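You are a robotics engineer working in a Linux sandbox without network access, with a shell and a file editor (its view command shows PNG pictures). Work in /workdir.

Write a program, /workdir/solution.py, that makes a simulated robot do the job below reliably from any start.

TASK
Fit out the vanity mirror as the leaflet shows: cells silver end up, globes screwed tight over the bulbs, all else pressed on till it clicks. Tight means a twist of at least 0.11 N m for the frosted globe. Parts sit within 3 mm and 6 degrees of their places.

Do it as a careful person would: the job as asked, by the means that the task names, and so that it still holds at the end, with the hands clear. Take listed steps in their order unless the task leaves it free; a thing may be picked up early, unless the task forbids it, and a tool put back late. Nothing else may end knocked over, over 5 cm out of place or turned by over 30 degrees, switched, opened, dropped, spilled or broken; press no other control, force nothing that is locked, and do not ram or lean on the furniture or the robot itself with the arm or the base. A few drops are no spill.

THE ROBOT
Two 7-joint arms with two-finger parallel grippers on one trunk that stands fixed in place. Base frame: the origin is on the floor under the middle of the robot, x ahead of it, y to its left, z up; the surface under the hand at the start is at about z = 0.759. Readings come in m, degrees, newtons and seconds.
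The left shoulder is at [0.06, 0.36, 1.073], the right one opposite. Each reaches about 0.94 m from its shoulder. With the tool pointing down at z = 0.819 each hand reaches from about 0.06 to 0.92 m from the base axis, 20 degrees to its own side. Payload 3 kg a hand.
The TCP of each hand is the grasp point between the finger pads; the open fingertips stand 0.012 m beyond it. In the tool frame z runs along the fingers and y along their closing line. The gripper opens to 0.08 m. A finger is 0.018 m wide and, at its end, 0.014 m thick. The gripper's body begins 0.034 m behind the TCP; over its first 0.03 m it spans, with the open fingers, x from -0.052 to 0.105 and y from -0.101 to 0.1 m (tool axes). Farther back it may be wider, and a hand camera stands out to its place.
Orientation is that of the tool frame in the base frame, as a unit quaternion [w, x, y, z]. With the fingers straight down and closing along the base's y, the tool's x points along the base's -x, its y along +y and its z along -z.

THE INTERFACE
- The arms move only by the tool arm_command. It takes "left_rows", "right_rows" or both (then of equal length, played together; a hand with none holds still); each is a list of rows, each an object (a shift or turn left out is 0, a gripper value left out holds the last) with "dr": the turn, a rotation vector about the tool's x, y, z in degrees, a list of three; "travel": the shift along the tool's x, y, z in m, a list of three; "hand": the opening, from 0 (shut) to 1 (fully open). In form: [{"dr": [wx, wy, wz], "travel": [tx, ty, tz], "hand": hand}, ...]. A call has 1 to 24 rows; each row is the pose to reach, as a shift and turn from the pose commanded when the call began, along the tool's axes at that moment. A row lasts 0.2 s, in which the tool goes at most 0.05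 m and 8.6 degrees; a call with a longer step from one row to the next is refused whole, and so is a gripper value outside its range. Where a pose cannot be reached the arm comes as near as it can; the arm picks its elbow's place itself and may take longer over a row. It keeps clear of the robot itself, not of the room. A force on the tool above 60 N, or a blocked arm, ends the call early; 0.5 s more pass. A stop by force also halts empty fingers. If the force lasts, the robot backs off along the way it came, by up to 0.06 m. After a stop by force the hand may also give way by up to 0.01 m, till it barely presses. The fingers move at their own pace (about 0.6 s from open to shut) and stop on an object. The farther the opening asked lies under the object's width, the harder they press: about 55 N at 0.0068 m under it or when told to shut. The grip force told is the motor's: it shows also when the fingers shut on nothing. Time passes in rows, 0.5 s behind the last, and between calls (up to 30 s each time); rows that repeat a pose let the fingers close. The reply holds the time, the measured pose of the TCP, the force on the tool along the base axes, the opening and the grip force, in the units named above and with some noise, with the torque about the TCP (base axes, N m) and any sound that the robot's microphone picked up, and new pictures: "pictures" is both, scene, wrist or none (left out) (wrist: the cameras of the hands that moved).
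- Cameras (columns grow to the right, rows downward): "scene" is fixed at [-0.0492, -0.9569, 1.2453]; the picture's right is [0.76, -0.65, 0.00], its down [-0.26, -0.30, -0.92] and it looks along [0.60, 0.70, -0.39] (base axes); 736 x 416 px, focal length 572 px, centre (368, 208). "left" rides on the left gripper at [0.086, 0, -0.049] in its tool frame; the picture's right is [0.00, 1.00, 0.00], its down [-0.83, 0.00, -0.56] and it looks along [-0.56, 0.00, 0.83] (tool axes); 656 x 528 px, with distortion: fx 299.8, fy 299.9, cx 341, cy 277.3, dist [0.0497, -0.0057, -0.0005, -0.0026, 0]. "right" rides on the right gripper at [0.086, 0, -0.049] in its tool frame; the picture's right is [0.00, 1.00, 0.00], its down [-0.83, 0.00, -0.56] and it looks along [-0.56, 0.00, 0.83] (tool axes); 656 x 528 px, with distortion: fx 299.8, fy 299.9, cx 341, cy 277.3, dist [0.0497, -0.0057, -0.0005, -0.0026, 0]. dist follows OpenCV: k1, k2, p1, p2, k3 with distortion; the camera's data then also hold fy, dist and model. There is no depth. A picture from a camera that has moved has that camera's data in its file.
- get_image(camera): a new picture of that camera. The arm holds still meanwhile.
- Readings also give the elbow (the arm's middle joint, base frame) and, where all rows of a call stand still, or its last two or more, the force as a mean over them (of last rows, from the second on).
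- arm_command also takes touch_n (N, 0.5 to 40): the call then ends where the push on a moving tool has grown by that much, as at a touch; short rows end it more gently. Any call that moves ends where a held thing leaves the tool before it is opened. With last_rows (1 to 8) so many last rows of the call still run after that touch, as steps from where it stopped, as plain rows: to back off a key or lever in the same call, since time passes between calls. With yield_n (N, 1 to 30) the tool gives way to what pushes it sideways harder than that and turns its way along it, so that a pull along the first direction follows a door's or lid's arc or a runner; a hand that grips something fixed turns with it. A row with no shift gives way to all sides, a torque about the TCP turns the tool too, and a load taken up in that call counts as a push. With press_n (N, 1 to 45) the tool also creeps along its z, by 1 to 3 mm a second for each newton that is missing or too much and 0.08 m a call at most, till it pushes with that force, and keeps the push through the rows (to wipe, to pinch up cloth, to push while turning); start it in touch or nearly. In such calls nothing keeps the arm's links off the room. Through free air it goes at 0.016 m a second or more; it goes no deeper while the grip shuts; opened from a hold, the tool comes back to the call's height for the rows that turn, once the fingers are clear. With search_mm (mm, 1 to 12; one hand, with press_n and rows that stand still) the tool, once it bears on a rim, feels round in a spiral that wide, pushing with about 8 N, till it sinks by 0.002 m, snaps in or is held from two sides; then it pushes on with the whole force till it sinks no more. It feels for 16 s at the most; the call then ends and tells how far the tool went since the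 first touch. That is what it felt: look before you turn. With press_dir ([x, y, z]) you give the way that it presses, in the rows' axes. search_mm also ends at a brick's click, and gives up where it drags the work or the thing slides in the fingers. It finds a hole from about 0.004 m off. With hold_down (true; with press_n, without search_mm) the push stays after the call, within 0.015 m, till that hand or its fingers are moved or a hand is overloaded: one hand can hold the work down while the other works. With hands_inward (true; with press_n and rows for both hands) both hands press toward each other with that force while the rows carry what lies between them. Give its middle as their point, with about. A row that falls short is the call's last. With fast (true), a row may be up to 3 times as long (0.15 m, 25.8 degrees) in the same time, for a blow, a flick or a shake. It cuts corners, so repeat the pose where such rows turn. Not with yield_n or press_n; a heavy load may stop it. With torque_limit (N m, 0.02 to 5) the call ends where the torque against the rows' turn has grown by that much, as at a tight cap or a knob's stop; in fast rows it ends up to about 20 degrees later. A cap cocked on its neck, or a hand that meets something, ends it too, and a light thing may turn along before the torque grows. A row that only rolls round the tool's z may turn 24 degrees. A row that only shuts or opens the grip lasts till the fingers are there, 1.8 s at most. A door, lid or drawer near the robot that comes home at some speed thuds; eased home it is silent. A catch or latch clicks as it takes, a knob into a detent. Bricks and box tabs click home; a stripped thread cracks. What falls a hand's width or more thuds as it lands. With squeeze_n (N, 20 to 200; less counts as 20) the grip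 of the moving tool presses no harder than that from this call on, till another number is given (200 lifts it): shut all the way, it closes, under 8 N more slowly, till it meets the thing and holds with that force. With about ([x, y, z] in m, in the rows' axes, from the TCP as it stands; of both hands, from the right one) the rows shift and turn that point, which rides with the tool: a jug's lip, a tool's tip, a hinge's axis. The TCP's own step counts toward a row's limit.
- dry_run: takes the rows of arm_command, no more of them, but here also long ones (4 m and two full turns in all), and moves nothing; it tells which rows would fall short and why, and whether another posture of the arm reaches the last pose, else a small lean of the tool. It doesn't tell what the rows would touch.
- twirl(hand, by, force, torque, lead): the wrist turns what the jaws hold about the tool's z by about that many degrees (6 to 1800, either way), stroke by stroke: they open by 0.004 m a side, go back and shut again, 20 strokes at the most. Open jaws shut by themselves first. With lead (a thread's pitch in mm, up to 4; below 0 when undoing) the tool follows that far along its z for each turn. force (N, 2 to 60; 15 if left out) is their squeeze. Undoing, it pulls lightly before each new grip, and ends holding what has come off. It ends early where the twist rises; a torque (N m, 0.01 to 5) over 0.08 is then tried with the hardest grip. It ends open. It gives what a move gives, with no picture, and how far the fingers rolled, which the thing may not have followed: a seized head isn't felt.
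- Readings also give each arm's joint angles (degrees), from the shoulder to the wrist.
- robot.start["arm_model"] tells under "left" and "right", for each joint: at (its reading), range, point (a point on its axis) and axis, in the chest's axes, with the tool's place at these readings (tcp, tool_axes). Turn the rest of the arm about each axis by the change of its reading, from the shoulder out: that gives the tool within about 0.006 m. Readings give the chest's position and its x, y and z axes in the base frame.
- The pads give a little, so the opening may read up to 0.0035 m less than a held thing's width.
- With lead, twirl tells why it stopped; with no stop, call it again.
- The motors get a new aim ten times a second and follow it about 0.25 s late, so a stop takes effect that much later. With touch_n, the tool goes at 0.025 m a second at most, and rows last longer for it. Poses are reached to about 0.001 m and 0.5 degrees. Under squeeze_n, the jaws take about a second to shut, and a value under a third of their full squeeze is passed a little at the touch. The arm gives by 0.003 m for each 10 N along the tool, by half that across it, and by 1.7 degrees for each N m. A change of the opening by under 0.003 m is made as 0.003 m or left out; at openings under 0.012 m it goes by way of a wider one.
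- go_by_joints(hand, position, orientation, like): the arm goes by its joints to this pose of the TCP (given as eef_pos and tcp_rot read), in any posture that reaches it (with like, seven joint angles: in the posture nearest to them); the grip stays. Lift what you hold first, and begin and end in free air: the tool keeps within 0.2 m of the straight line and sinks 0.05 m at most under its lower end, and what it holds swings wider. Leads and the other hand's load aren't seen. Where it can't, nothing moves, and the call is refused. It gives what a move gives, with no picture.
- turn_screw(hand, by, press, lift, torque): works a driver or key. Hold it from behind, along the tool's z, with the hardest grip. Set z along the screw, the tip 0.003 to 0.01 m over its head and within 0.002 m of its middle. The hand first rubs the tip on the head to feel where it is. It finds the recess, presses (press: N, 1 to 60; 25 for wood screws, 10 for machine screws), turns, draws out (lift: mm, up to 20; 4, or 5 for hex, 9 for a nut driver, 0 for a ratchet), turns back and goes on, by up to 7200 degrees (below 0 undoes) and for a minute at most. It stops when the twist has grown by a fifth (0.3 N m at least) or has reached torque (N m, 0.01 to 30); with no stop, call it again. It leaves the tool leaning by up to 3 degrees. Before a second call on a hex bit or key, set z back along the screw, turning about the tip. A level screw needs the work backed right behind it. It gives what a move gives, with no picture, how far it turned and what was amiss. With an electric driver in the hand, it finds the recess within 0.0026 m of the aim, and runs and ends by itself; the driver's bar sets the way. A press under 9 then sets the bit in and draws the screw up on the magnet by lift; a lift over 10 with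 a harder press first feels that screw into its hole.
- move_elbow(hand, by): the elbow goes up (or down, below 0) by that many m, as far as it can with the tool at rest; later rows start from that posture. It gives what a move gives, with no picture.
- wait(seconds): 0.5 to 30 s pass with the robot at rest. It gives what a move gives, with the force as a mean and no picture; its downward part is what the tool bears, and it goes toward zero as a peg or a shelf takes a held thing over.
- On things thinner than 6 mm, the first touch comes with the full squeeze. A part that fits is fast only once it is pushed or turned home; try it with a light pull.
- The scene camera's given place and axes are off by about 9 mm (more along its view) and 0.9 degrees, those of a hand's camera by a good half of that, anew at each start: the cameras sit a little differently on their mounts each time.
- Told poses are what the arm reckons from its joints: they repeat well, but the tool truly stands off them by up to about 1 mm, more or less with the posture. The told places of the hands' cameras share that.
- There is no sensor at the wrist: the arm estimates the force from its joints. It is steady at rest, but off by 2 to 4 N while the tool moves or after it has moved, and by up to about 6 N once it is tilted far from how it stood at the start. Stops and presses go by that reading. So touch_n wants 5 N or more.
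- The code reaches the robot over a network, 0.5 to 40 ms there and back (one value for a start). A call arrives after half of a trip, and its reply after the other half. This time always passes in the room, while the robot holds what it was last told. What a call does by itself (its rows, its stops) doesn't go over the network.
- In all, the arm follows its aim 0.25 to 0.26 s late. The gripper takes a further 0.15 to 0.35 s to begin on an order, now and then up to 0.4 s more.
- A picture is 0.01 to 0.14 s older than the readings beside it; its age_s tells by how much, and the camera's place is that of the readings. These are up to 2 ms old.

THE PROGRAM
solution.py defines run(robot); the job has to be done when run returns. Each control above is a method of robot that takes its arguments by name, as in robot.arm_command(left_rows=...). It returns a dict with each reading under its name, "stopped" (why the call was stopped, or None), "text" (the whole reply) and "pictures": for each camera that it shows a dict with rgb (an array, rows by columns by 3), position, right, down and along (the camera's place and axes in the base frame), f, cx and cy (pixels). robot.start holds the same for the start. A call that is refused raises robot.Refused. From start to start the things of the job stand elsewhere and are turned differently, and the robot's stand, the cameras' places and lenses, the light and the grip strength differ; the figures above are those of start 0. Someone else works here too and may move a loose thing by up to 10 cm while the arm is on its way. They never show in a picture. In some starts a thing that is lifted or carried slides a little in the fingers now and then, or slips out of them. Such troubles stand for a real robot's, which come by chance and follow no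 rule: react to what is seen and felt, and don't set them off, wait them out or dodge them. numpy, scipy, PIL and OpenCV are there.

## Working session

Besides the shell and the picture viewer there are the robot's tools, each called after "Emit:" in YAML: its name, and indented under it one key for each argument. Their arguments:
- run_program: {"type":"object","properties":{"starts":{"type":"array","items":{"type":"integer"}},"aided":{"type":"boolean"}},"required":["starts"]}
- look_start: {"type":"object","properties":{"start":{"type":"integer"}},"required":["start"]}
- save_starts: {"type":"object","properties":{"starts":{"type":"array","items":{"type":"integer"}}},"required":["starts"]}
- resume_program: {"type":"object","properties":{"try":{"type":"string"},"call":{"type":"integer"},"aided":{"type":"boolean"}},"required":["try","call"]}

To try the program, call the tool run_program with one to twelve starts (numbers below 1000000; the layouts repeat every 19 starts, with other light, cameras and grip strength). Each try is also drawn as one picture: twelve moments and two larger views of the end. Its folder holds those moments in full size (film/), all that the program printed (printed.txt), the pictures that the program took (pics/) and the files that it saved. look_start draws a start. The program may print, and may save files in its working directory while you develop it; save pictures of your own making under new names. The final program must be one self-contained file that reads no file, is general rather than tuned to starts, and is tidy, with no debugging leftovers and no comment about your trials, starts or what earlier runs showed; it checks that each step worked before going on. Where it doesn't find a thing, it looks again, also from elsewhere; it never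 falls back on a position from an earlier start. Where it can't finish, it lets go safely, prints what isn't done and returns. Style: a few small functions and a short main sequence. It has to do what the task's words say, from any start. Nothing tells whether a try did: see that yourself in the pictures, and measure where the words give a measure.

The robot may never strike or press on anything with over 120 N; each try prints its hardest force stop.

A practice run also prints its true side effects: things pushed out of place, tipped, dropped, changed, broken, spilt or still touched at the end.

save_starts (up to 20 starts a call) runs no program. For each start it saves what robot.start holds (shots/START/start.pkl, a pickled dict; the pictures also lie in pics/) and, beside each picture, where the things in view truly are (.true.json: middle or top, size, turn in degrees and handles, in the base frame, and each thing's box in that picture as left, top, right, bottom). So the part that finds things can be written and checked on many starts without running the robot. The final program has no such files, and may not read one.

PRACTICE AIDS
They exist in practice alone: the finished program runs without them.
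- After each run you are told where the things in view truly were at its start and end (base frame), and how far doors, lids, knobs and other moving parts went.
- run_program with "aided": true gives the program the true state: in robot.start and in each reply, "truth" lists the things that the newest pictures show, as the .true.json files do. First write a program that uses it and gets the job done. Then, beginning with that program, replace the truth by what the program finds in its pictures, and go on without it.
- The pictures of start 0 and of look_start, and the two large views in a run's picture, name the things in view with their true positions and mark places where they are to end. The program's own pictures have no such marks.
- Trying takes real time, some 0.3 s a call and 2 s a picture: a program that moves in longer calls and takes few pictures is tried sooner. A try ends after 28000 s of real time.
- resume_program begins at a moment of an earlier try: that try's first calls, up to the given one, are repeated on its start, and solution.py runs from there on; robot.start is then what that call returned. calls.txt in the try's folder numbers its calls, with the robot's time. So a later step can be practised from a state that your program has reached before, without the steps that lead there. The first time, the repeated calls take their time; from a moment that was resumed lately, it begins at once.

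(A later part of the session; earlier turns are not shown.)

Emit:
resume_program:
  try: "027_start53"
  call: 811

```text
start 53: the program ran to its end; ended at 2027 s after 160 calls; force stops 0; side effects: none; picture: runs/030_start53/film.png
truly, at the start (base frame, m): vanity mirror frame middle [0.601, 0.11, 0.781], turned -91.0 degrees; battery cell middle [0.659, 0.47, 0.791], turned -91.0 degrees; battery cell middle [0.658, 0.41, 0.791], turned -91.0 degrees; small bulb middle [0.669, 0.509, 0.773], turned -156.0 degrees; small bulb middle [0.654, -0.083, 0.773], turned -23.0 degrees; small bulb middle [0.71, 0.425, 0.768], turned -117.0 degrees; small bulb middle [0.562, -0.226, 0.773], turned 108.0 degrees; small bulb middle [0.674, 0.286, 0.768], turned 75.0 degrees; small bulb middle [0.563, -0.291, 0.773], turned 17.0 degrees; frosted globe middle [0.498, 0.505, 0.781], turned -1.0 degrees; frosted globe middle [0.626, -0.11, 0.786], turned -96.0 degrees; frosted globe middle [0.596, 0.42, 0.786], turned -91.0 degrees; frosted globe middle [0.618, -0.19, 0.786], turned -96.0 degrees; frosted globe middle [0.595, 0.34, 0.786], turned -91.0 degrees; frosted globe middle [0.61, -0.269, 0.786], turned -96.0 degrees; battery cover middle [0.657, 0.34, 0.778], turned -91.0 degrees
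truly, at the end (base frame, m): vanity mirror frame middle [0.587, 0.112, 0.781], turned -96.0 degrees; small bulb middle [0.515, 0.083, 0.8], turned -23.0 degrees; frosted globe middle [0.523, 0.16, 0.806], turned 174.0 degrees; frosted globe middle [0.531, 0.238, 0.806], turned 133.0 degrees; frosted globe middle [0.66, 0.146, 0.806], turned 68.0 degrees; frosted globe middle [0.668, 0.224, 0.806], turned 122.0 degrees; frosted globe middle [0.652, 0.068, 0.806], turned 158.0 degrees; frosted globe middle [0.61, -0.269, 0.786], turned -96.0 degrees; battery cover middle [0.573, -0.019, 0.807], turned -95.0 degrees; dimmer knob middle [0.579, 0.034, 0.793], turned 147.0 degrees; magnifying mirror middle [0.595, 0.192, 0.792], turned 173.0 degrees; vanity mirror leaflet middle [0.593, -0.555, 0.894], turned -91.0 degrees
truly, parts that move: compact drawer slides from 0 (shut) to 343 (open) mm: 0 at the start, 0 to 0 on the way, 0 at the end; brush washer button slides from 0 (shut) to 4 (open) mm: -0 at the start, -0 to -0 on the way, -0 at the end; brush washer disc turns from 0 (shut) to 360 (open) degrees: 0 at the start, 0 to 0 on the way, 0 at the end; pencil drawer slides from 0 (shut) to 343 (open) mm: 64.7 at the start, 64.7 to 64.7 on the way, 64.7 at the end
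[971] END fitted 16 calls 971 looks 20
```

```bash
cd /workdir && grep -v "in hand\|mark$\|short\|pick" runs/030_start53/log.txt | cut -c1-400
```

```text
  LOOSE [('glo', 0.92, 49, -261), ('glo', 0.88, 44, -421), ('glo', 0.88, -14, 186), ('glo', 0.86, -19, 266), ('glo', 0.86, -123, 343)]
PLACE 12 globe (69, 0) t 1513.6
 move left globe upright [-18.8 265.8  -9.4] worth 8.5 fit
  aim yaw -60 [595.9 153.4 794.9] -4.02 share 0.60
  lowered 0 0 to -4.6
  tw 6 9.5 dz -1.8 dt 15.4 ['fingers rolled: 42.0', 'strokes: 2', 'stopped: the twist at the wrist rose to the torque asked for'] 522.0
    [844] ['stopped in row 12 (left hand): the torque grew by the amount asked; the commanded pose is now the measured one']
    9.3 [664.1 148.  811.6] [0.1 0.3 1.7] [-100.   40.   80.]
  foot -7.0 [0.8 0.6 0.2]
  seen [ 0.   0.2 -0.5] merit 0.90
PLACE 13 globe (69, -78) t 1639.0
 move left globe upright [-12.7 186.2  -8.9] worth 8.5 fit
  aim yaw 20 [594.9 153.3 794.8] -4.07 share 0.66
  lowered 0 0 to -4.6
  tw 6 8.9 dz -2.2 dt 16.1 ['fingers rolled: 42.0', 'strokes: 2', 'stopped: the twist at the wrist rose to the torque asked for'] 522.0
    11.1 [657.4  70.  812.6] [-7.   3.1 15.7] [220. -20. 100.]
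    [881] ['stopped in row 4 (left hand): the torque grew by the amount asked; the commanded pose is now the measured one']
    11.3 [657.6  69.9 812.7] [-0.5  0.3  0.3] [-30. -70. 140.]
  foot -6.6 [-1.5  0.8 -0.2]
  seen [-0.2  0.   0. ] merit 0.84
PLACE 14 globe (-69, 78) t 1767.2
 move left globe upright [  52.3 -259.5   -8.4] worth 8.5 fit
  aim yaw -20 [595.3 153.3 794.9] -4.62 share 0.55
  lowered 0 0 to -4.9
  tw 6 10.0 dz -1.7 dt 16.2 ['fingers rolled: 42.0', 'strokes: 2', 'stopped: the twist at the wrist rose to the torque asked for'] 522.0
    [917] ['stopped in row 9 (left hand): the torque grew by the amount asked; the commanded pose is now the measured one']
    5.8 [533.1 237.3 812.7] [-0.6 -1.2 -0.4] [  0.  40. 100.]
    6.2:270 6.7:230 7.4:310 8.3:300 9.4:280 9.7:380 10.7:370 11.5:400 [-3.8 -1.9 23.6]
  foot -7.0 [-1.3  0.1 -1.9]
  seen [ 0.   0.4 -0.4] merit 0.88
PLACE 15 globe (-69, 0) t 1898.8
 move left globe upright [-129.6  340.1  -13.6] worth 8.5 fit
  aim yaw -10 [591.9 152.9 794.9] -5.87 share 0.56
  lowered 0 0 to -4.0
  tw 6 9.9 dz -1.7 dt 15.8 ['fingers rolled: 42.0', 'strokes: 2', 'stopped: the twist at the wrist rose to the torque asked for'] 522.0
    [965] ['stopped in row 7 (left hand): the torque grew by the amount asked; the commanded pose is now the measured one']
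    4.8 [523.7 159.9 813. ] [ 1.2 -0.2 -0.9] [-70. 120. -60.]
  foot -5.7 [-0.7  0.5  0.1]
  seen [-0.1  0.1  0.1] merit 0.86
END fitted 16 calls 971 looks 20
```

```bash
cd /workdir && ls && wc -l src/*.py && cat src/00_head.py src/85_fitting.py src/90_job.py
```

```text
dev
mk.py
mont.py
pics
runs
shots
solution.py
src
start0
v
   25 src/00_head.py
   72 src/10_geometry.py
  163 src/20_view.py
   74 src/30_frame.py
  184 src/40_parts.py
  156 src/50_table.py
  172 src/60_arm.py
   57 src/65_survey.py
  117 src/70_grasps.py
  210 src/80_handling.py
  186 src/85_fitting.py
  119 src/90_job.py
 1535 total
"""Fits out the vanity mirror: cells, cover, magnifying mirror, knob, bulbs, globes.

The left hand fits every part. The right hand brings what lies out of the left one's reach
and holds lying parts up for it. Both hand cameras are calibrated on the frame first.
Lengths are in metres and angles in degrees; tables of shapes are in millimetres.
"""
import contextlib
import itertools
from dataclasses import dataclass, field
from functools import cached_property

import cv2
import numpy as np
from scipy import ndimage
from scipy.optimize import least_squares
from scipy.spatial.transform import Rotation

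MM = 0.001
UP = np.array([0.0, 0.0, 1.0])


class Trouble(Exception):
    """A step did not work; the text says how."""


# ---------------------------------------------------------------- fitting

@dataclass(frozen=True)
class Place:
    """Where a part belongs, with the heights of its foot by the frame."""
    kind: Kind
    spot: tuple
    entry: float  # where it can first strike something
    inside: float  # under this it is past every rim
    foot: float  # where it ends

    def seated(self, frame):
        return Part(self.kind, placed(frame, np.r_[self.spot, self.foot + self.kind.height / 2] * MM), turned(frame[3]))


PLACES = ([Place(CELL, spot, 7, 2, -29) for spot in CELL_HOLES]
          + [Place(COVER, HOLDER, 21, 4.5, 0.5), Place(MIRROR, STUD, -5, -7, -10), Place(KNOB, SHAFT, 1, -3.5, -9)]
          + [Place(BULB, spot, 1, -4, -9.5) for spot in SOCKETS]
          + [Place(GLOBE, spot, 22, -2.6, -7.3) for spot in SOCKETS])
SPIRAL = [(0, 0)] + [(1.2, angle) for angle in (180, 0, 120, 300, 240, 60)] + [(2.4, angle) for angle in range(0, 360, 40)]
PUSH_IN_GRIP, PUSH_ON_TOP, TIGHT, STROKE = 20, 50, 0.19, 80


def fitting_pose(arm, table, place, yaw, foot):
    """The pose that stands the held part upright over its place, with its foot at a height."""
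    part, axes = arm.hold.part, attitude([yaw, 0, 0])
    axes = Rotation.align_vectors(UP, axes @ part.axes[:, 2])[0].as_matrix() @ axes
    if part.kind.length:
        axes = turned(wrapped(table.frame[3] - heading(axes @ part.axes[:, 0]), 180)) @ axes
    return np.r_[placed(table.frame, np.r_[place.spot, foot] * MM) - axes @ part.at(0), angles_of(axes)]


def foot_height(arm, table):
    return (carried(arm).at(0)[2] - table.frame[2]) / MM


def choose_yaw(arm, table, place):
    """The turn of the hand that leaves it most room at the place, and for a globe through a whole stroke."""
    poses = np.array([fitting_pose(arm, table, place, yaw, place.foot) for yaw in range(0, 360, 10)])
    rows = np.c_[poses, np.tile([arm.hold.grasp[6], 14, 0], (len(poses), 1))]
    others = table.obstacles()
    others = others[np.linalg.norm((others - place.seated(table.frame).centre)[:, :2], axis=1) > (arm.hold.grasp[6] / 2 + 1) * MM]
    inward = np.cos(np.radians(poses[:, 3] - heading(table.spot(0, -40)[:3] - poses[:, :3])))
    worth = np.minimum(room(arm, rows, others), 5) - 99 * ~arm.reaches(poses)
    if place.kind is GLOBE:
        worth = ndimage.minimum_filter1d(worth, STROKE // 10 + 3, mode='wrap')
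    worth = np.roll(worth + 0.5 * inward - 2 * (arm.wrist_turn(poses) / 150) ** 2, STROKE // 20 * (place.kind is GLOBE))
    return poses[worth.argmax(), 3]


def look_in_hand(arm, view):
    """Updates the hold by a picture, where the part has slid in the fingers."""
    check_hold(arm)
    part = carried(arm)
    guesses = [Part(part.kind, part.centre - slide * MM * UP, part.axes) for slide in (0, 3, 6, 9)]
    seen = max((refine(guess, [view], [1, 0.2, 2, 0.5, 3, 0], (8, 5, 3, 2, 2), arm.axes) for guess in guesses),
               key=lambda seen: seen.merit)
    if DEBUG: print('  in hand', (seen.centre - part.centre) @ arm.axes / MM, seen.axes[:, 2] @ arm.axes[:, :2] * 57.3, 'merit %.2f' % seen.merit)
    if seen.merit < 0.35:
        raise Trouble(f'the {part.kind.name} does not show in the fingers')
    if np.linalg.norm(seen.centre - part.centre) > 1.7 * MM or seen.axes[:, 2] @ part.axes[:, 2] < np.cos(np.radians(3)):
        arm.hold.part = in_hand(arm, seen)
        if DEBUG: print('slid', part.kind.name)


def aim(arm, table, place):
    """Brings the held part over its place, by two looks at the frame; returns the hand's turn."""
    yaw = choose_yaw(arm, table, place)
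    travel(arm, table, fitting_pose(arm, table, place, yaw, place.entry))
    views = [arm.look()]
    table.follow_frame(views)
    look_in_hand(arm, views[0])
    arm.move(fitting_pose(arm, table, place, yaw, max(place.entry + 12, 30)))
    views.append(arm.look())
    share = table.follow_frame(views)
    if DEBUG: print('  aim yaw %.0f' % yaw, table.frame[:3] / MM, '%.2f share %.2f' % (table.frame[3], share))
    look_in_hand(arm, views[1])
    return yaw


def lower(arm, table, place, yaw):
    """Lowers the held part into its place; where it lands on a rim, it tries beside. Returns the idle force."""
    height = place.entry
    for radius, angle in SPIRAL:
        aside = turned(yaw + angle)[:, 0] * radius * MM
        arm.move(shifted(fitting_pose(arm, table, place, yaw, height + 3), aside))
        idle = arm.read('contact_force')
        arm.feel(shifted(fitting_pose(arm, table, place, yaw, place.foot - 3), aside))
        height = foot_height(arm, table)
        if DEBUG: print('  lowered', radius, angle, 'to %.1f' % height)
        if height < place.inside:
            return idle
        arm.move(backed(arm.pose, 7.5 * MM))
    raise Trouble(f'the {place.kind.name} does not go into its place')


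def press(arm, idle, hardest, clicks):
    """Pushes down step by step, giving way to the sides, until there is a new click; then eases off."""
    aimed, stopped = arm.tcp, None
    for _ in range(40):
        push = arm.read('contact_force') - idle
        if arm.clicks > clicks or stopped or push[2] > hardest:
            break
        step = (push * [0.12, 0.12, 0] - 1.5 * UP) * MM
        stopped, aimed = arm.command([{'travel': (step @ arm.axes).tolist()}])['stopped'], aimed + step
    if DEBUG: print('  pressed', push, stopped)
    if not stopped:
        arm.command([{'travel': ((arm.tcp - aimed) @ arm.axes).tolist()}])


def screw(arm):
    """Turns a globe, stroke by stroke, until it is tight; one that binds at once is taken off again."""
    start = arm.pose
    for stroke in range(16):
        tight = 'rose to the torque' in arm.twirl(STROKE, TIGHT)
        if tight and stroke < 2:
            arm.move(np.r_[arm.tcp, start[3] - STROKE, start[4:]])
            arm.twirl(-3 * STROKE, 2 * TIGHT)
            raise Trouble('the globe binds on its thread')
        if tight:
            if DEBUG: print('  screwed', stroke * STROKE + start[3] - arm.pose[3])
            return
        arm.move(np.r_[start[:2], start[2] - 0.3 * MM * min(stroke + 1, 6), start[3:]])
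    raise Trouble('the globe does not get tight')


def sits(arm, table, place):
    """Whether a picture from one of three sides shows a part all the way down in its place."""
    for turn in (0, 50, 50):
        arm.move(arm.pose - [0, 0, 0, turn * np.sign(arm.wrist_turn(arm.pose) + 25), 0, 0])
        views = [arm.look()]
        table.follow_frame(views)
        seated = place.seated(table.frame)
        seen = refine(seated, views, [0.4, 0.4, 3, 0, 0, 0], (8, 5, 3, 2, 2))
        if DEBUG: print('  seen', (seen.centre - seated.centre) / MM, 'merit %.2f' % seen.merit)
        if seen.merit > 0.3 and np.linalg.norm(seen.centre - seated.centre) < 3 * MM:
            return True
    return False


def press_on_top(arm, table, place):
    """Pushes a part home with the shut fingertips, harder than their grip would hold it."""
    top = np.r_[place.seated(table.frame).at(place.kind.height + TIP), arm.pose[3], 0, 0]
    arm.grip(0)
    arm.move(backed(top, 0.025))
    idle = arm.read('contact_force')
    if arm.feel(backed(top, -4 * MM)) > 2 * MM:
        press(arm, idle, PUSH_ON_TOP, arm.clicks)
    arm.move(raised(arm.pose, table.top + LEVEL))


def pull_lightly(arm, table, hold, pose):
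    """Takes hold of a part in its place again, and tries whether it is fast."""
    arm.grip((hold.grasp[6] + 14) * MM)
    arm.move(backed(pose, 0.05))
    arm.feel(pose)
    arm.grip(0)
    arm.hold = hold
    if arm.feel(backed(arm.pose, 0.012)) < 4 * MM:
        raise Trouble(f'the {hold.part.kind.name} did not go home')
    let_go(arm, table, 14)


def fit_part(arm, table, place):
    """Puts the held part in its place, makes it fast, lets go and checks it."""
    def home():
        return (arm.clicks > clicks or place.kind in (CELL, GLOBE)) and sits(arm, table, place)

    clicks = arm.clicks
    idle = lower(arm, table, place, aim(arm, table, place))
    if place.kind is GLOBE:
        screw(arm)
    else:
        press(arm, idle, PUSH_IN_GRIP, clicks)
    if DEBUG: print('  foot %.1f' % foot_height(arm, table), arm.read('contact_force') - idle)
    hold, pose = arm.hold, arm.pose
    let_go(arm, table, 14)
    if not home():
        if place.kind is not GLOBE:
            press_on_top(arm, table, place)
        if not home():
            if DEBUG: print('pull test', place.kind.name)
            pull_lightly(arm, table, hold, pose)
    table.fitted.append(place)


# ---------------------------------------------------------------- the job

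ATTEMPTS = 10


@dataclass
class Move:
    """A way to take hold of a part, and what for: to 'fit' it, to 'carry' it to a better spot or to 'drag' it free."""
    worth: float
    purpose: str
    arm: Arm
    part: Part
    grasp: np.ndarray
    keep_off: np.ndarray = None


def taker_of(arms, part):
    return arms[0] if part.upright else arms[1]


def best(moves):
    return max(filter(None, moves), key=lambda move: move.worth, default=None)


def best_move(arms, table, part, without=()):
    """The best way to take hold of a part, supposing that some others were gone."""
    move, doubt = None, 20 * max(0.55 - part.merit, 0)
    ways = [('fit', 3, ready_grasps, [taker_of(arms, part)]), ('carry', 0, moving_grasps, arms),
            ('drag', -7.5, dragging_grasps, [] if part.upright else arms)]
    for purpose, bonus, grasps, hands in ways:
        if move is None or move.worth < 5 + bonus - doubt:
            move = best([move] + [Move(grasp[8] + bonus - doubt, purpose, arm, part, grasp)
                                  for arm in hands for grasp in ranked(arm, grasps(part), table, [part, *without])[:1]])
    return move


def next_move(arms, table, kind):
    """The best move on a part of a kind, or on a neighbour that is in its way."""
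    parts = table.of_kind(kind)
    move = best(best_move(arms, table, part) for part in parts)
    for part, other in itertools.product(parts, table.loose):
        if (move is None or move.worth < 1.5) and 0 < np.linalg.norm(other.centre - part.centre) < 0.1:
            first, then = best_move(arms, table, other), best_move(arms, table, part, [other])
            if first and then and first.purpose != 'drag':
                worth = min(first.worth, then.worth) - 2
                move = best([move, Move(worth, 'carry', first.arm, other, first.grasp, part.centre)])
    if move is None:
        raise Trouble(f'no {kind.name} can be taken' if parts else f'no {kind.name} shows')
    return move


def fetch(arms, table, kind):
    """Gets a part of a kind into the left hand, top first."""
    for _ in range(10):
        move = next_move(arms, table, kind)
        if DEBUG: print(' move', move.arm.side, move.part.kind.name, 'upright' if move.part.upright else 'lying', local(table.frame, move.part.centre) / MM, 'worth %.1f' % move.worth, move.purpose); mark('move')
        arm, part = move.arm, come_down_on(move.arm, table, move.part, move.grasp)
        if part and move.purpose == 'drag':
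            drag(arm, table, part, move.grasp, lambda there: getattr(best_move(arms, table, there, [part]), 'worth', -20))
            look_again(arms, table, 0)
        elif part and move.purpose == 'carry':
            lift(arm, table, part, move.grasp, 200 if part.upright else 20)
            put_down(arm, table, taker_of(arms, part), move.keep_off)
        elif part:
            lift(arm, table, part, move.grasp, 200)
            return hand_over(arm, table) if arm is arms[1] else None
    raise Trouble(f'no {kind.name} comes to hand')


def clear_hands(arms, table):
    """Draws the hands back, sets down what they hold and takes them out of the way."""
    for arm, attempt in itertools.product(sorted(arms, key=lambda arm: arm.hold is not None), range(4)):
        try:
            if arm.tcp[2] < table.top + 0.2:
                arm.follow(backed(arm.pose, 0.06), step=0.01)
            if attempt > 1 and not arm.resting:
                arm.swing_to(arm.drawn_in(np.r_[table.spot(0, 100 * arm.sign - 120)[:2], OVER_ALL, 0, 0, 0])[:3])
            if arm.hold:
                check_hold(arm)
                put_down(arm, table, taker_of(arms, arm.hold.rested))
            park(arm, table)
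        except Trouble as trouble:
            print(trouble)


def fit_next(arms, table):
    """Fits the next part of the leaflet's order; after a trouble it looks at everything again and tries anew."""
    place = PLACES[len(table.fitted)]
    for attempt in range(ATTEMPTS):
        if DEBUG: print('PLACE', len(table.fitted), place.kind.name, place.spot, 't', arms[0].readings['t'])
        try:
            if attempt:
                look_again(arms, table, (-15, 0, 15)[attempt % 3])
                if DEBUG: compare()
            fetch(arms, table, place.kind)
            return fit_part(arms[0], table, place)
        except Trouble as trouble:
            print(trouble)
            clear_hands(arms, table)
    raise Trouble(f'a {place.kind.name} could not be fitted')


def make_arms(robot):
    readings = dict(robot.start)
    left, right = Arm(robot, 'left', readings), Arm(robot, 'right', readings)
    left.partner, right.partner = right, left
    return left, right


def run(robot):
    arms, done = make_arms(robot), 0
    try:
        table = get_bearings(arms)
        for done in range(len(PLACES)):
            fit_next(arms, table)
        clear_hands(arms, table)
        print('the mirror is fitted out')
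    except Trouble as trouble:
        print(f'{trouble}; not fitted:', ', '.join(place.kind.name for place in PLACES[done:]))
```

```bash
cd /workdir && cat src/60_arm.py src/80_handling.py; cat mk.py dev/tail.py dev/x21.py
```

```text
# ---------------------------------------------------------------- the arms

FULL_OPENING = 0.08
CAMERA_PLACE, CAMERA_SIGHT = np.array([0.086, 0.0, -0.049]), np.array([-0.5624, 0.0, 0.8269])
UPPER_ARM, FOREARM, CROOK, STRETCH = 0.3266, 0.3928, 12.1, 0.708
WRIST_BEHIND, WRIST_ASIDE = 0.2069, 0.088
OVER_ALL, REST_JOINTS = 1.12, [-14, -60, 0, 159, 0, 82, -14]


def waypoints(start, end, step):
    """Poses along a straight line, the last one twice so that no corner is cut."""
    distance, angle = np.linalg.norm((end - start)[:3]), np.abs(end - start)[3:].sum()
    if distance < 1.5 * MM and angle < 1.2:
        return []
    count = int(max(distance / step, angle / min(8, 0.4 * step / MM))) + 1
    return [*np.linspace(start, end, count + 1)[1:], end]


class Arm:
    """One arm. A pose is the TCP's place followed by the three angles of its attitude."""

    def __init__(self, robot, side, readings):
        self.robot, self.side, self.readings = robot, side, readings
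        self.sign = 1 if side == 'left' else -1
        self.shoulder = np.array([0.06, 0.36 * self.sign, 1.073])
        self.camera, self.partner, self.hold, self.clicks = Camera(), None, None, 0

    def read(self, name):
        return np.array(self.readings[f'{self.side}_{name}'], float)

    @property
    def tcp(self):
        return self.read('eef_pos')

    @property
    def axes(self):
        return Rotation.from_quat(np.roll(self.read('tcp_rot'), -1)).as_matrix()

    @property
    def opening(self):
        return float(self.read('grip_width'))

    @property
    def pose(self):
        return self.unwound(np.r_[self.tcp, angles_of(self.axes)])

    def wrist_turn(self, poses):
        """How far the last joint stands off the middle of its range."""
        return wrapped(poses[..., 3] - heading(poses[..., :3] - self.shoulder) + 45 * self.sign)

    def unwound(self, pose):
        yaw = heading(pose[:3] - self.shoulder) - 45 * self.sign + self.wrist_turn(pose)
        return np.r_[pose[:3], yaw, pose[4:]]

    def forearm(self, poses):
        """Points along the forearm, from the wrist back, while the elbow is up."""
        along = attitude(poses[..., 3:])[..., 2]
        behind = poses[..., :3] - WRIST_BEHIND * along
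        way = behind - self.shoulder
        for _ in range(4):
            line = behind - WRIST_ASIDE * unit(np.cross(np.cross(along, way), along)) - self.shoulder
            length = np.linalg.norm(line, axis=-1, keepdims=True)
            fold = np.arccos(np.minimum((length ** 2 + FOREARM ** 2 - UPPER_ARM ** 2) / (2 * FOREARM * length), 1))
            slope = np.arcsin(line[..., 2:] / length) - fold - np.radians(CROOK)
            way = unit(line * [1, 1, 0]) * np.cos(slope) + UP * np.sin(slope)
        return [self.shoulder + line - way * back for back in (0, 0.06, 0.12)]

    def within_stretch(self, poses):
        return np.linalg.norm(self.forearm(poses)[0] - self.shoulder, axis=-1) < STRETCH

    def reaches(self, poses):
        """Whether the arm is long enough, and neither the forearm's roll nor the last joint is near its end."""
        aside = ((self.forearm(poses)[0] - poses[..., :3])[..., None, :] @ attitude(poses[..., 3:]))[..., 0, :]
        turn = self.wrist_turn(poses)
        roll = wrapped(heading(aside) + 45 * self.sign - turn)
        return self.within_stretch(poses) & (np.maximum(np.abs(turn), np.abs(turn + roll)) < 148) & (np.abs(roll) < 75)

    def command(self, rows, **options):
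        reply = self.robot.arm_command(**{f'{self.side}_rows': rows}, **options)
        self.readings.update(reply)
        self.clicks += 'snap' in reply['text']
        return reply

    def follow(self, *poses, step=0.045, **options):
        """Goes through poses in straight lines; returns why it stopped early, if it did."""
        path = [self.pose]
        for pose in map(self.unwound, poses):
            path += waypoints(path[-1], pose, step)
        for first in range(0, len(path) - 1, 24):
            origin, axes = path[first][:3], attitude(path[first][3:])
            rows = [{'travel': ((pose[:3] - origin) @ axes).tolist(),
                     'dr': Rotation.from_matrix(axes.T @ attitude(pose[3:])).as_rotvec(degrees=True).tolist()}
                    for pose in path[first + 1:first + 25]]
            stopped = self.command(rows, **options)['stopped']
            if stopped or np.linalg.norm(self.tcp - path[first + len(rows)][:3]) > 6 * MM:
                return stopped or 'it fell short'
        return None

    def move(self, *poses, gently=False):
        """Goes through free air; gently, it goes slowly and stops at a touch."""
        stopped = self.follow(*poses, step=5 * MM, touch_n=15) if gently else self.follow(*poses)
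        if stopped:
            raise Trouble(f'the {self.side} arm was stopped: {stopped}')

    def feel(self, pose):
        """Creeps towards a pose until it touches something; returns how far short it ended."""
        stopped = self.follow(pose, step=1.5 * MM, touch_n=7)
        if stopped and 'as much as was asked' not in stopped:
            raise Trouble(f'the {self.side} arm was stopped: {stopped}')
        return np.linalg.norm(self.tcp - pose[:3])

    def cross(self, pose, height):
        """Rises to a height, goes over the pose and sinks to it."""
        self.move(*(self.drawn_in(np.r_[each[:2], max(each[2], height), each[3:]]) for each in (self.pose, pose)), pose)

    def grip(self, opening, squeeze=200):
        self.command([{'hand': float(np.clip(opening / FULL_OPENING, 0, 1))}, {}], squeeze_n=squeeze)

    def twirl(self, by, torque):
        self.readings.update(self.robot.twirl(hand=self.side, by=by, force=15, lead=1.5 * by / abs(by), torque=torque))
        return self.readings['text']

    @property
    def rest(self):
        return np.array([0.3, 0.42 * self.sign, OVER_ALL, 0, 0, 0])

    @property
    def resting(self):
        return np.linalg.norm(self.tcp - self.rest[:3]) < 0.02

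    @property
    def twisted(self):
        """Whether the elbow has wandered so far round that a joint may come to its end."""
        return abs(self.read('joint angles')[2]) > 50

    def swing_to(self, position):
        """Goes by the joints to a place high over the table, with the tool down and the elbow up."""
        try:
            self.readings.update(self.robot.go_by_joints(hand=self.side, position=position.tolist(),
                                                         orientation=[0, 0, 1, 0], like=REST_JOINTS))
        except self.robot.Refused as refusal:
            raise Trouble(f'the {self.side} arm cannot change its posture: {refusal}') from refusal

    def go_to_rest(self):
        self.cross(self.rest, OVER_ALL)
        if np.abs(self.read('joint angles') - REST_JOINTS).max() > 15:
            self.swing_to(self.rest[:3])

    def look(self):
        picture = self.robot.get_image(camera=self.side)['pictures'][self.side]
        return View(self.camera, picture, self.tcp, self.axes, self.opening)

    def drawn_in(self, pose):
        """The pose, drawn towards the robot as far as the arm's length demands."""
        pose = pose.copy()
        while not self.within_stretch(pose) and pose[0] > 0.2:
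            pose[0] -= 5 * MM
        return pose

    def tour(self, frame, stations):
        """Takes a picture from each station, or from as near to it as the arm comes."""
        views = []
        for spot, distance, angles in stations:
            angles = np.add(angles, [frame[3], 0, 0])
            sight = attitude(angles) @ (CAMERA_PLACE + distance * CAMERA_SIGHT)
            pose = self.drawn_in(np.r_[placed(frame, np.array(spot) * MM) - sight, angles])
            with contextlib.suppress(Trouble):
                self.cross(pose, min(self.tcp[2], pose[2]) if views else max(self.tcp[2], pose[2]))
            views.append(self.look())
        return views


# ---------------------------------------------------------------- handling

@dataclass
class Hold:
    """A held part in the tool's axes, and the grasp that it was taken with, measured from the floor under it."""
    part: Part
    grasp: np.ndarray
    width: float

    @property
    def rested(self):
        """The part, turned as it will be when it is set down."""
        return Part(self.part.kind, self.part.centre, attitude(self.grasp[3:6]) @ self.part.axes)


def travel(arm, table, pose):
    """Draws the hand up along its axis and takes it, pointing down, to the same height over the pose."""
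    start, end = raised(arm.pose, table.top + LEVEL), raised(pose, table.top + LEVEL)
    first, last = (arm.drawn_in(table.off_leaflet(each) * [1, 1, 1, 1, 0, 0]) for each in (start, end))
    arm.move(start)
    arm.move(first, gently=not arm.resting)
    arm.move(last)
    arm.move(end, gently=end[2] < OVER_ALL)


def park(arm, table):
    if not arm.resting:
        travel(arm, table, arm.rest)
        arm.go_to_rest()


def in_hand(arm, part):
    return Part(part.kind, (part.centre - arm.tcp) @ arm.axes, arm.axes.T @ part.axes)


def carried(arm):
    part = arm.hold.part
    return Part(part.kind, arm.tcp + arm.axes @ part.centre, arm.axes @ part.axes)


def shut_on(arm, part, grasp, floor, squeeze):
    """Shuts the fingers, which centre the part and turn it square to them."""
    arm.grip(0, squeeze)
    width, least = arm.opening / MM, min(grasp[6], 2 * part.kind.radius) - 5.5
    if not least < width < grasp[6] + 2.5:
        arm.grip((grasp[6] + grasp[7]) * MM)
        raise Trouble(f'the fingers did not shut on the {part.kind.name}')
    held = in_hand(arm, part)
    axis = held.axes[:, 0 if part.kind.length else 2]
    square = np.round(axis * [0, 1, 0]) if abs(axis[1]) > 0.7 else axis * [1, 0, 1]
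    held.centre[1], held.axes = 0.0, Rotation.align_vectors(square, axis)[0].as_matrix() @ held.axes
    arm.hold = Hold(held, np.r_[0, 0, arm.tcp[2] - floor, grasp[3:]], width)


def check_hold(arm):
    if arm.opening / MM < arm.hold.width - 4 and arm.opening < 8 * MM:
        name, arm.hold = arm.hold.part.kind.name, None
        raise Trouble(f'the {name} slipped out of the fingers')


def come_down_on(arm, table, part, grasp):
    """Takes the open hand to a part, as a closer look shows it. Returns that part; None if it lies otherwise."""
    park(arm.partner, table)
    if arm.twisted:
        park(arm, table)
    arm.grip((grasp[6] + grasp[7]) * MM)
    table.tried.append(grasp[:6])
    travel(arm, table, grasp[:6])
    views = [arm.look()]
    arm.move(backed(grasp, 0.045), gently=True)
    seen = table.find_again(part, views + [arm.look()])
    if seen is None or seen.merit < 0.35:
        raise Trouble(f'the {part.kind.name} is not where it was seen')
    axis = 0 if part.kind.length else 2
    shift, turn = seen.centre - part.centre, wrapped(heading(seen.axes[:, axis]) - heading(part.axes[:, axis]))
    turn = wrapped(turn, 180) if part.kind.length else turn * (not part.upright)
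    if DEBUG: print('  pick', arm.side, part.kind.name, 'shift', shift / MM, 'turn %.1f merit %.2f' % (turn, seen.merit), 'grasp', grasp[3:], 'lift %.1f' % ((grasp[2] - tip_drop(grasp[4]) - table.floor(seen.centre)) / MM))
    table.loose[table.loose.index(part)] = seen
    if np.linalg.norm(shift) > 3 * MM or abs(turn) > 10 or seen.upright != part.upright:
        table.tried.pop()
        return None
    pose = np.r_[seen.centre + turned(turn) @ (grasp[:3] - part.centre), grasp[3] + turn, grasp[4:6]]
    arm.move(backed(pose, 0.034), gently=True)
    short = arm.feel(pose)
    if DEBUG: print('   short %.1f' % (short / MM))
    if short > 3 * MM:
        raise Trouble(f'the hand met something on its way to the {part.kind.name}')
    return seen


def lift(arm, table, part, grasp, squeeze):
    shut_on(arm, part, grasp, table.floor(part.centre), squeeze)
    table.loose.remove(part)
    arm.move(shifted(arm.pose, 0.014 * UP))
    check_hold(arm)
    table.tried.pop()


def let_go(arm, table, spare):
    """Opens the fingers by some millimetres and draws the hand up."""
    arm.grip((arm.hold.grasp[6] + spare) * MM)
    arm.hold = None
    arm.move(raised(arm.pose, table.top + LEVEL))


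def ready_grasps(part):
    """The grasps from which a part can go on to its place."""
    return standing_grasps(part) if part.upright else giving_grasps(part)


def free_spots(table, radius):
    """Spots on the trays' floors and on the frame's glass, with how many millimetres are free round a part there."""
    spots = [placed(tray, lattice(np.arange(-70, 71, 7), np.arange(-105, 106, 7), [0]).reshape(-1, 3) * MM)
             for tray in table.trays]
    spots = np.vstack([*spots, placed(table.frame, lattice(np.arange(-30, 31, 10), [-50, -35, -20], [0]).reshape(-1, 3) * MM)])
    spots[:, 2], obstacles = table.floor(spots), table.obstacles()
    free = [np.linalg.norm((obstacles[obstacles[:, 2] > spot[2] + 4 * MM] - spot)[:, :2], axis=1).min() for spot in spots]
    return spots, np.array(free) / MM - radius


def plan_put_down(arm, table, taker, keep_off=None):
    """The pose in which to set the held part down, so that the taker has a good grasp on it there."""
    part, grasp = arm.hold.part, arm.hold.grasp
    spots, free = free_spots(table, np.linalg.norm((carried(arm).skin - carried(arm).centre)[:, :2], axis=1).max() / MM)
    worth = np.minimum(free, 20) / 5 - 2.5 * (spots[:, 2] > table.top + 0.01) - 2 * np.linalg.norm(spots - arm.tcp, axis=1)
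    worth -= 8 * ~taker.within_stretch(np.c_[spots + 0.1 * UP, 0 * spots]) + 4 * ~arm.within_stretch(np.c_[spots, 0 * spots])
    usable = (free > 4) & (keep_off is None or np.linalg.norm(spots - keep_off, axis=1) > 0.09)
    angles, plans = np.array([[yaw, grasp[4], 0] for yaw in range(0, 360, 20)]), []
    while usable.any() and sum(plan[0] > 5 for plan in plans) < 20 and len(plans) < 200:
        spot = spots[usable][worth[usable].argmax()]
        merit, usable = worth[usable].max(), usable & (np.linalg.norm(spots - spot, axis=1) > 0.015)
        tcps = spot + grasp[2] * UP - attitude(angles) @ part.centre * [1, 1, 0]
        for row in ranked(arm, np.c_[tcps, angles, np.tile([grasp[6], max(grasp[7], 8), 0], (len(angles), 1))], table):
            there = Part(part.kind, row[:3] + attitude(row[3:6]) @ part.centre, attitude(row[3:6]) @ part.axes, 1.0)
            after = ranked(taker, ready_grasps(there), table)[:, 8].max(initial=-10)
            plans.append((row[8] + after + merit, row, there))
    if not plans:
        raise Trouble(f'there is no free spot for the {part.kind.name}')
    return max(plans, key=lambda plan: plan[0])[1:]


def put_down(arm, table, taker, keep_off=None):
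    row, there = plan_put_down(arm, table, taker, keep_off)
    over = shifted(row[:6], 0.02 * UP)
    travel(arm, table, over)
    arm.move(over, gently=True)
    check_hold(arm)
    if arm.feel(row[:6]) > 9 * MM:
        table.tried.append(row[:6])
        raise Trouble(f'the {there.kind.name} met something on its way down')
    table.loose.append(there)
    let_go(arm, table, row[7])


def hand_over(giver, table):
    """One hand holds a part up aslant by its foot, and the other takes it along its axis."""
    taker, kind = giver.partner, giver.hold.part.kind
    travel(giver, table, np.r_[table.spot(-10, -150)[:3] + 0.14 * UP, 90, -45, 0])
    check_hold(giver)
    part, views = carried(giver), []
    grasp = np.r_[part.at(kind.hold + TIP), -90, -45, 0, 2 * kind.radius, 12, 0]
    taker.grip(0.03)
    for turn in (40, -40, 0):
        axes = attitude(grasp[3:6]) @ turned(turn)
        pose = np.r_[backed(grasp, 0.05)[:3], angles_of(axes)]
        taker.move(*[backed(grasp, 0.15)][len(views):], pose)
        views.append(taker.look())
    part = refine(part, views, [3, 3, 3, 3, 3, 0], (10, 7, 4, 3, 2, 2), part.axes)
    if DEBUG: print('  hand over', giver.read('joint angles').round(), taker.read('joint angles').round(), (part.centre - carried(giver).centre) @ taker.axes / MM, part.axes[:, 2] @ taker.axes, part.merit)
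    if part.merit < 0.35:
        raise Trouble(f'the {kind.name} does not show in the other hand')
    lean = Rotation.align_vectors(-part.axes[:, 2], taker.axes[:, 2])[0].as_matrix()
    grasp[:6] = np.r_[part.at(kind.hold + TIP), angles_of(lean @ taker.axes)]
    taker.move(backed(grasp, 0.02))
    if taker.feel(grasp[:6]) > 2 * MM:
        raise Trouble('the hands met')
    shut_on(taker, part, np.r_[grasp[:4], 0, 0, grasp[6:]], taker.tcp[2] - (kind.hold + TIP) * MM, 200)
    giver.grip(0.03)
    giver.hold = None
    giver.move(backed(giver.pose, 0.06))
    park(giver, table)
    check_hold(taker)


def drag(arm, table, part, grasp, judge):
    """Presses lightly on a lying part that no grasp fits, and draws it to the spot that the judge likes best."""
    obstacles, plans = table.obstacles([part]), []
    fence = obstacles[obstacles[:, 2] > part.centre[2] - 2 * MM]
    spine = np.array([part.at(along) for along in np.linspace(5, part.kind.height - 5, 5)])

    def gap(shift):
        return np.linalg.norm((fence - (spine + shift)[:, None])[..., :2], axis=2).min() / MM - part.kind.radius

    def free(shift):
        hand = ranked(arm, shifted(np.r_[arm.pose, grasp[6:]], shift + MM * UP)[None], table, [part])
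        inside = table.margin(part.centre + shift) > min(table.margin(part.centre), 0) - MM
        return len(hand) and inside and gap(shift) > min(gap(0), 2) - 0.7

    for way in turned(heading(part.axes[:, 2]) + np.arange(0, 360, 22.5))[:, :, 0]:
        for shift in list(itertools.takewhile(free, np.arange(5, 35, 5)[:, None] * way * MM))[::-3]:
            worth = judge(Part(part.kind, part.centre + 0.8 * shift, part.axes, 1.0))
            plans.append((worth + min(gap(shift), 20) / 20 + 10 * np.linalg.norm(shift), shift))
    if not plans:
        raise Trouble(f'the {part.kind.name} is hemmed in')
    shift, start = max(plans, key=lambda plan: plan[0])[1], shifted(arm.pose, -3 * MM * UP)
    if DEBUG: print('  drag', shift / MM, gap(0), gap(shift))
    arm.follow(start, shifted(start, shift), shifted(start, shift + 8 * MM * UP), step=3 * MM)
    park(arm, table)


"""mk.py [try:call] [key=value ...] [extra.py] -> dev build of solution.py ; mk.py final -> tidy build"""
import sys,glob,pickle,base64,re
src=''.join(open(f).read() for f in sorted(glob.glob('/workdir/src/*.py')))
if sys.argv[1:]==['final']:
    out=''.join(l for l in src.splitlines(True) if 'if DEBUG' not in l)
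else:
    opt,state,extra={},None,''
    for a in sys.argv[1:]:
        if ':' in a:
            t,n=a.split(':'); n=int(n); opt['n0']=n
            try: S=pickle.load(open(f'/workdir/runs/{t}/log.pkl','rb'))['states']; st=[s for s in S if s[0]<=n][-1][2]
            except FileNotFoundError: st=pickle.load(open(f'/workdir/runs/{t}/state.pkl','rb'))
            state=base64.b64encode(pickle.dumps(st)).decode()
        elif '=' in a: k,v=a.split('='); opt[k]=eval(v)
        else: extra+=open(a).read()
    out=src+f'\nOPT={opt!r}\nSTATE={state!r}\n'+open('/workdir/dev/tail.py').read()+extra
compile(out,'solution.py','exec'); open('/workdir/solution.py','w').write(out); print('built',len(out.splitlines()),'lines')


# ================================================================ dev tail
import pickle, base64, traceback
DEBUG=True; LOG=[]; ATTEMPTS=OPT.get('troubles',4)+1
np.set_printoptions(precision=1,suppress=True,linewidth=220)
G=dict(n=OPT.get('n0',0),states=[],looks=[],truth={},arms=None,table=None)
import builtins,io
OUT=io.StringIO(); SAID=[]
def print(*a):
    builtins.print(*a,file=OUT)
    if a and (isinstance(a[0],Exception) or not str(a[0]).startswith((' ','PLACE'))): SAID.append('[%d] '%G['n']+' '.join(map(str,a))[:400])
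NAMES={'cell':CELL,'cover':COVER,'magni':MIRROR,'knob':KNOB,'bulb':BULB,'globe':GLOBE}
def extra(r): return [l[:260] for l in r['text'].split('\n') if l and not l.startswith(('left_','right_','chest','t:','head'))]
class Counting:
    def __init__(s,r): s.r=r; s.start=r.start; s.Refused=r.Refused
    def __getattr__(s,k):
        def f(**a):
            out=getattr(s.r,k)(**a); G['n']+=1
            if k=='get_image' and out.get('truth'): G['truth']=out['truth']
            x=[l for l in extra(out) if 'as much as was asked' not in l and l!='heard: snap' and 'joints allow' not in l and 'stops so far' not in l] if k=='arm_command' else []
            if x: print('    [%d]'%G['n'],x)
            if OPT.get('verbose') and k=='arm_command':
                sd='left' if 'left_rows' in a else 'right'; print('    [%d]'%G['n'],sd,len(a[sd+'_rows']),np.array(out[sd+'_eef_pos'])*1e3,out[sd+'_joint angles'],out[sd+'_grip_width'],out[sd+'_contact_force'])
            return out
        return f
def state():
    t,arms=G['table'],G['arms']; pk=lambda L:[(c.kind.name,c.centre,c.axes,c.merit) for c in L]
    return dict(frame=t.frame,trays=t.trays,leaflet=t.leaflet,clutter=pk(t.clutter),loose=pk(t.loose),fitted=len(t.fitted),tried=list(t.tried),cams=[(a.camera.offset,a.camera.white) for a in arms])
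def mark(label):
    G['states'].append((G['n'],label,state())); print('    [%d] mark'%G['n'])
def save(): pickle.dump(dict(states=G['states'],looks=G['looks']),open('log.pkl','wb'))
_look=Arm.look
def look(self):
    v=_look(self); G['looks'].append(dict(n=G['n'],side=self.side,p=v.tcp,R=v.axes,w=v.opening,pic={k:x for k,x in v.picture.items() if k!='rgb'},truth=G['truth'],hold=self.hold and (self.hold.part.kind.name,self.hold.part.centre,self.hold.part.axes),frame=G['table'] and G['table'].frame)); return v
Arm.look=look
def true_of(kind,at):
    c=[t for t in G['truth'] if any(n in t['name'] and k is kind for n,k in NAMES.items())]
    return min(c,key=lambda t:np.linalg.norm(t['centre']-at),default=None)
def spy(arm,place): pass
def compare():
    t=G['table']; print('  LOOSE',[(p.kind.name[:3],round(float(p.merit),2),*(local(t.frame,p.centre)[:2]*1e3).round().astype(int).tolist()) for p in t.loose])
def restore(arms,st):
    K={k.name:k for k in KINDS+[JAR,POT]}; t=Table(st['frame']); t.trays,t.leaflet=st['trays'],st['leaflet']; t.top=t.trays[0][2]
    t.clutter,t.loose=([Part(K[n],c,a,m) for n,c,a,m in st[k]] for k in ('clutter','loose')); t.fitted=PLACES[:st.get('fitted',0)]; t.tried=st.get('tried',[])
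    for a,(o,w) in zip(arms,st['cams']): a.camera.offset,a.camera.white=o,w
    return t
def begin(robot):
    robot=Counting(robot); G['arms']=arms=make_arms(robot)
    if STATE:
        if 'left_eef_pos' not in arms[0].readings: arms[0].readings.update(robot.wait(seconds=0.5))
        G['table']=restore(arms,pickle.loads(base64.b64decode(STATE)))
    else: G['table']=get_bearings(arms)
    compare(); return arms,G['table']
def job(arms,table):
    if 'upto' in OPT: del PLACES[OPT['upto']:]
    while len(table.fitted)<len(PLACES): fit_next(arms,table)
    clear_hands(arms,table)
def run(robot):
    try: job(*begin(robot))
    except Trouble as e: print(e)
    except Exception: print(traceback.format_exc()[-900:].strip())
    G['table'] and mark('end'); save(); print('END fitted',G['table'] and len(G['table'].fitted),'calls',G['n'],'looks',len(G['looks']))
    open('log.txt','w').write(OUT.getvalue()); builtins.print(' | '.join(SAID)[-700:])
def screw(arm):
    start=arm.pose; k=len(G['table'].fitted)-12; rate,more=OPT['plan'][k]; rolled=0
    for stroke in range(10):
        t0=arm.readings['t']; txt=arm.twirl(STROKE,0.08); rolled+=arm.readings.get('fingers rolled',0)
        if 'rose' in txt: print('  tw',stroke,'%.1f'%(start[3]-arm.pose[3]),'dz %.1f'%((arm.tcp[2]-start[2])/MM),'dt %.1f'%(arm.readings['t']-t0),extra(arm.readings),rolled)
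        arm.move(np.r_[start[:2], start[2] - 0.3 * MM * min(stroke + 1, 6), start[3:]])
        if 'rose' in txt: break
    arm.grip(0)
    for i in range(4):
        r=arm.command([{'dr':[0,0,rate*j]} for j in range(24)],torque_limit=0.2,press_n=15)
        print('   ','%.1f'%(start[3]-arm.pose[3]),arm.tcp/MM,arm.read('contact_force'),arm.read('wrist_torque')*1000)
        if r['stopped']: break
    if more:
        arm.command([{'travel':[0,0,.012]}]*3); out=[]
        for i in range(8):
            r=arm.command([{'dr':[0,0,0.8]}]); out.append('%.1f:%d'%(start[3]-arm.pose[3],arm.read('wrist_torque')[2]*1000))
        print('   ',' '.join(out),arm.read('contact_force')); arm.command([{'travel':[0,0,-.012]}]*3)
    arm.grip(0.05)
```

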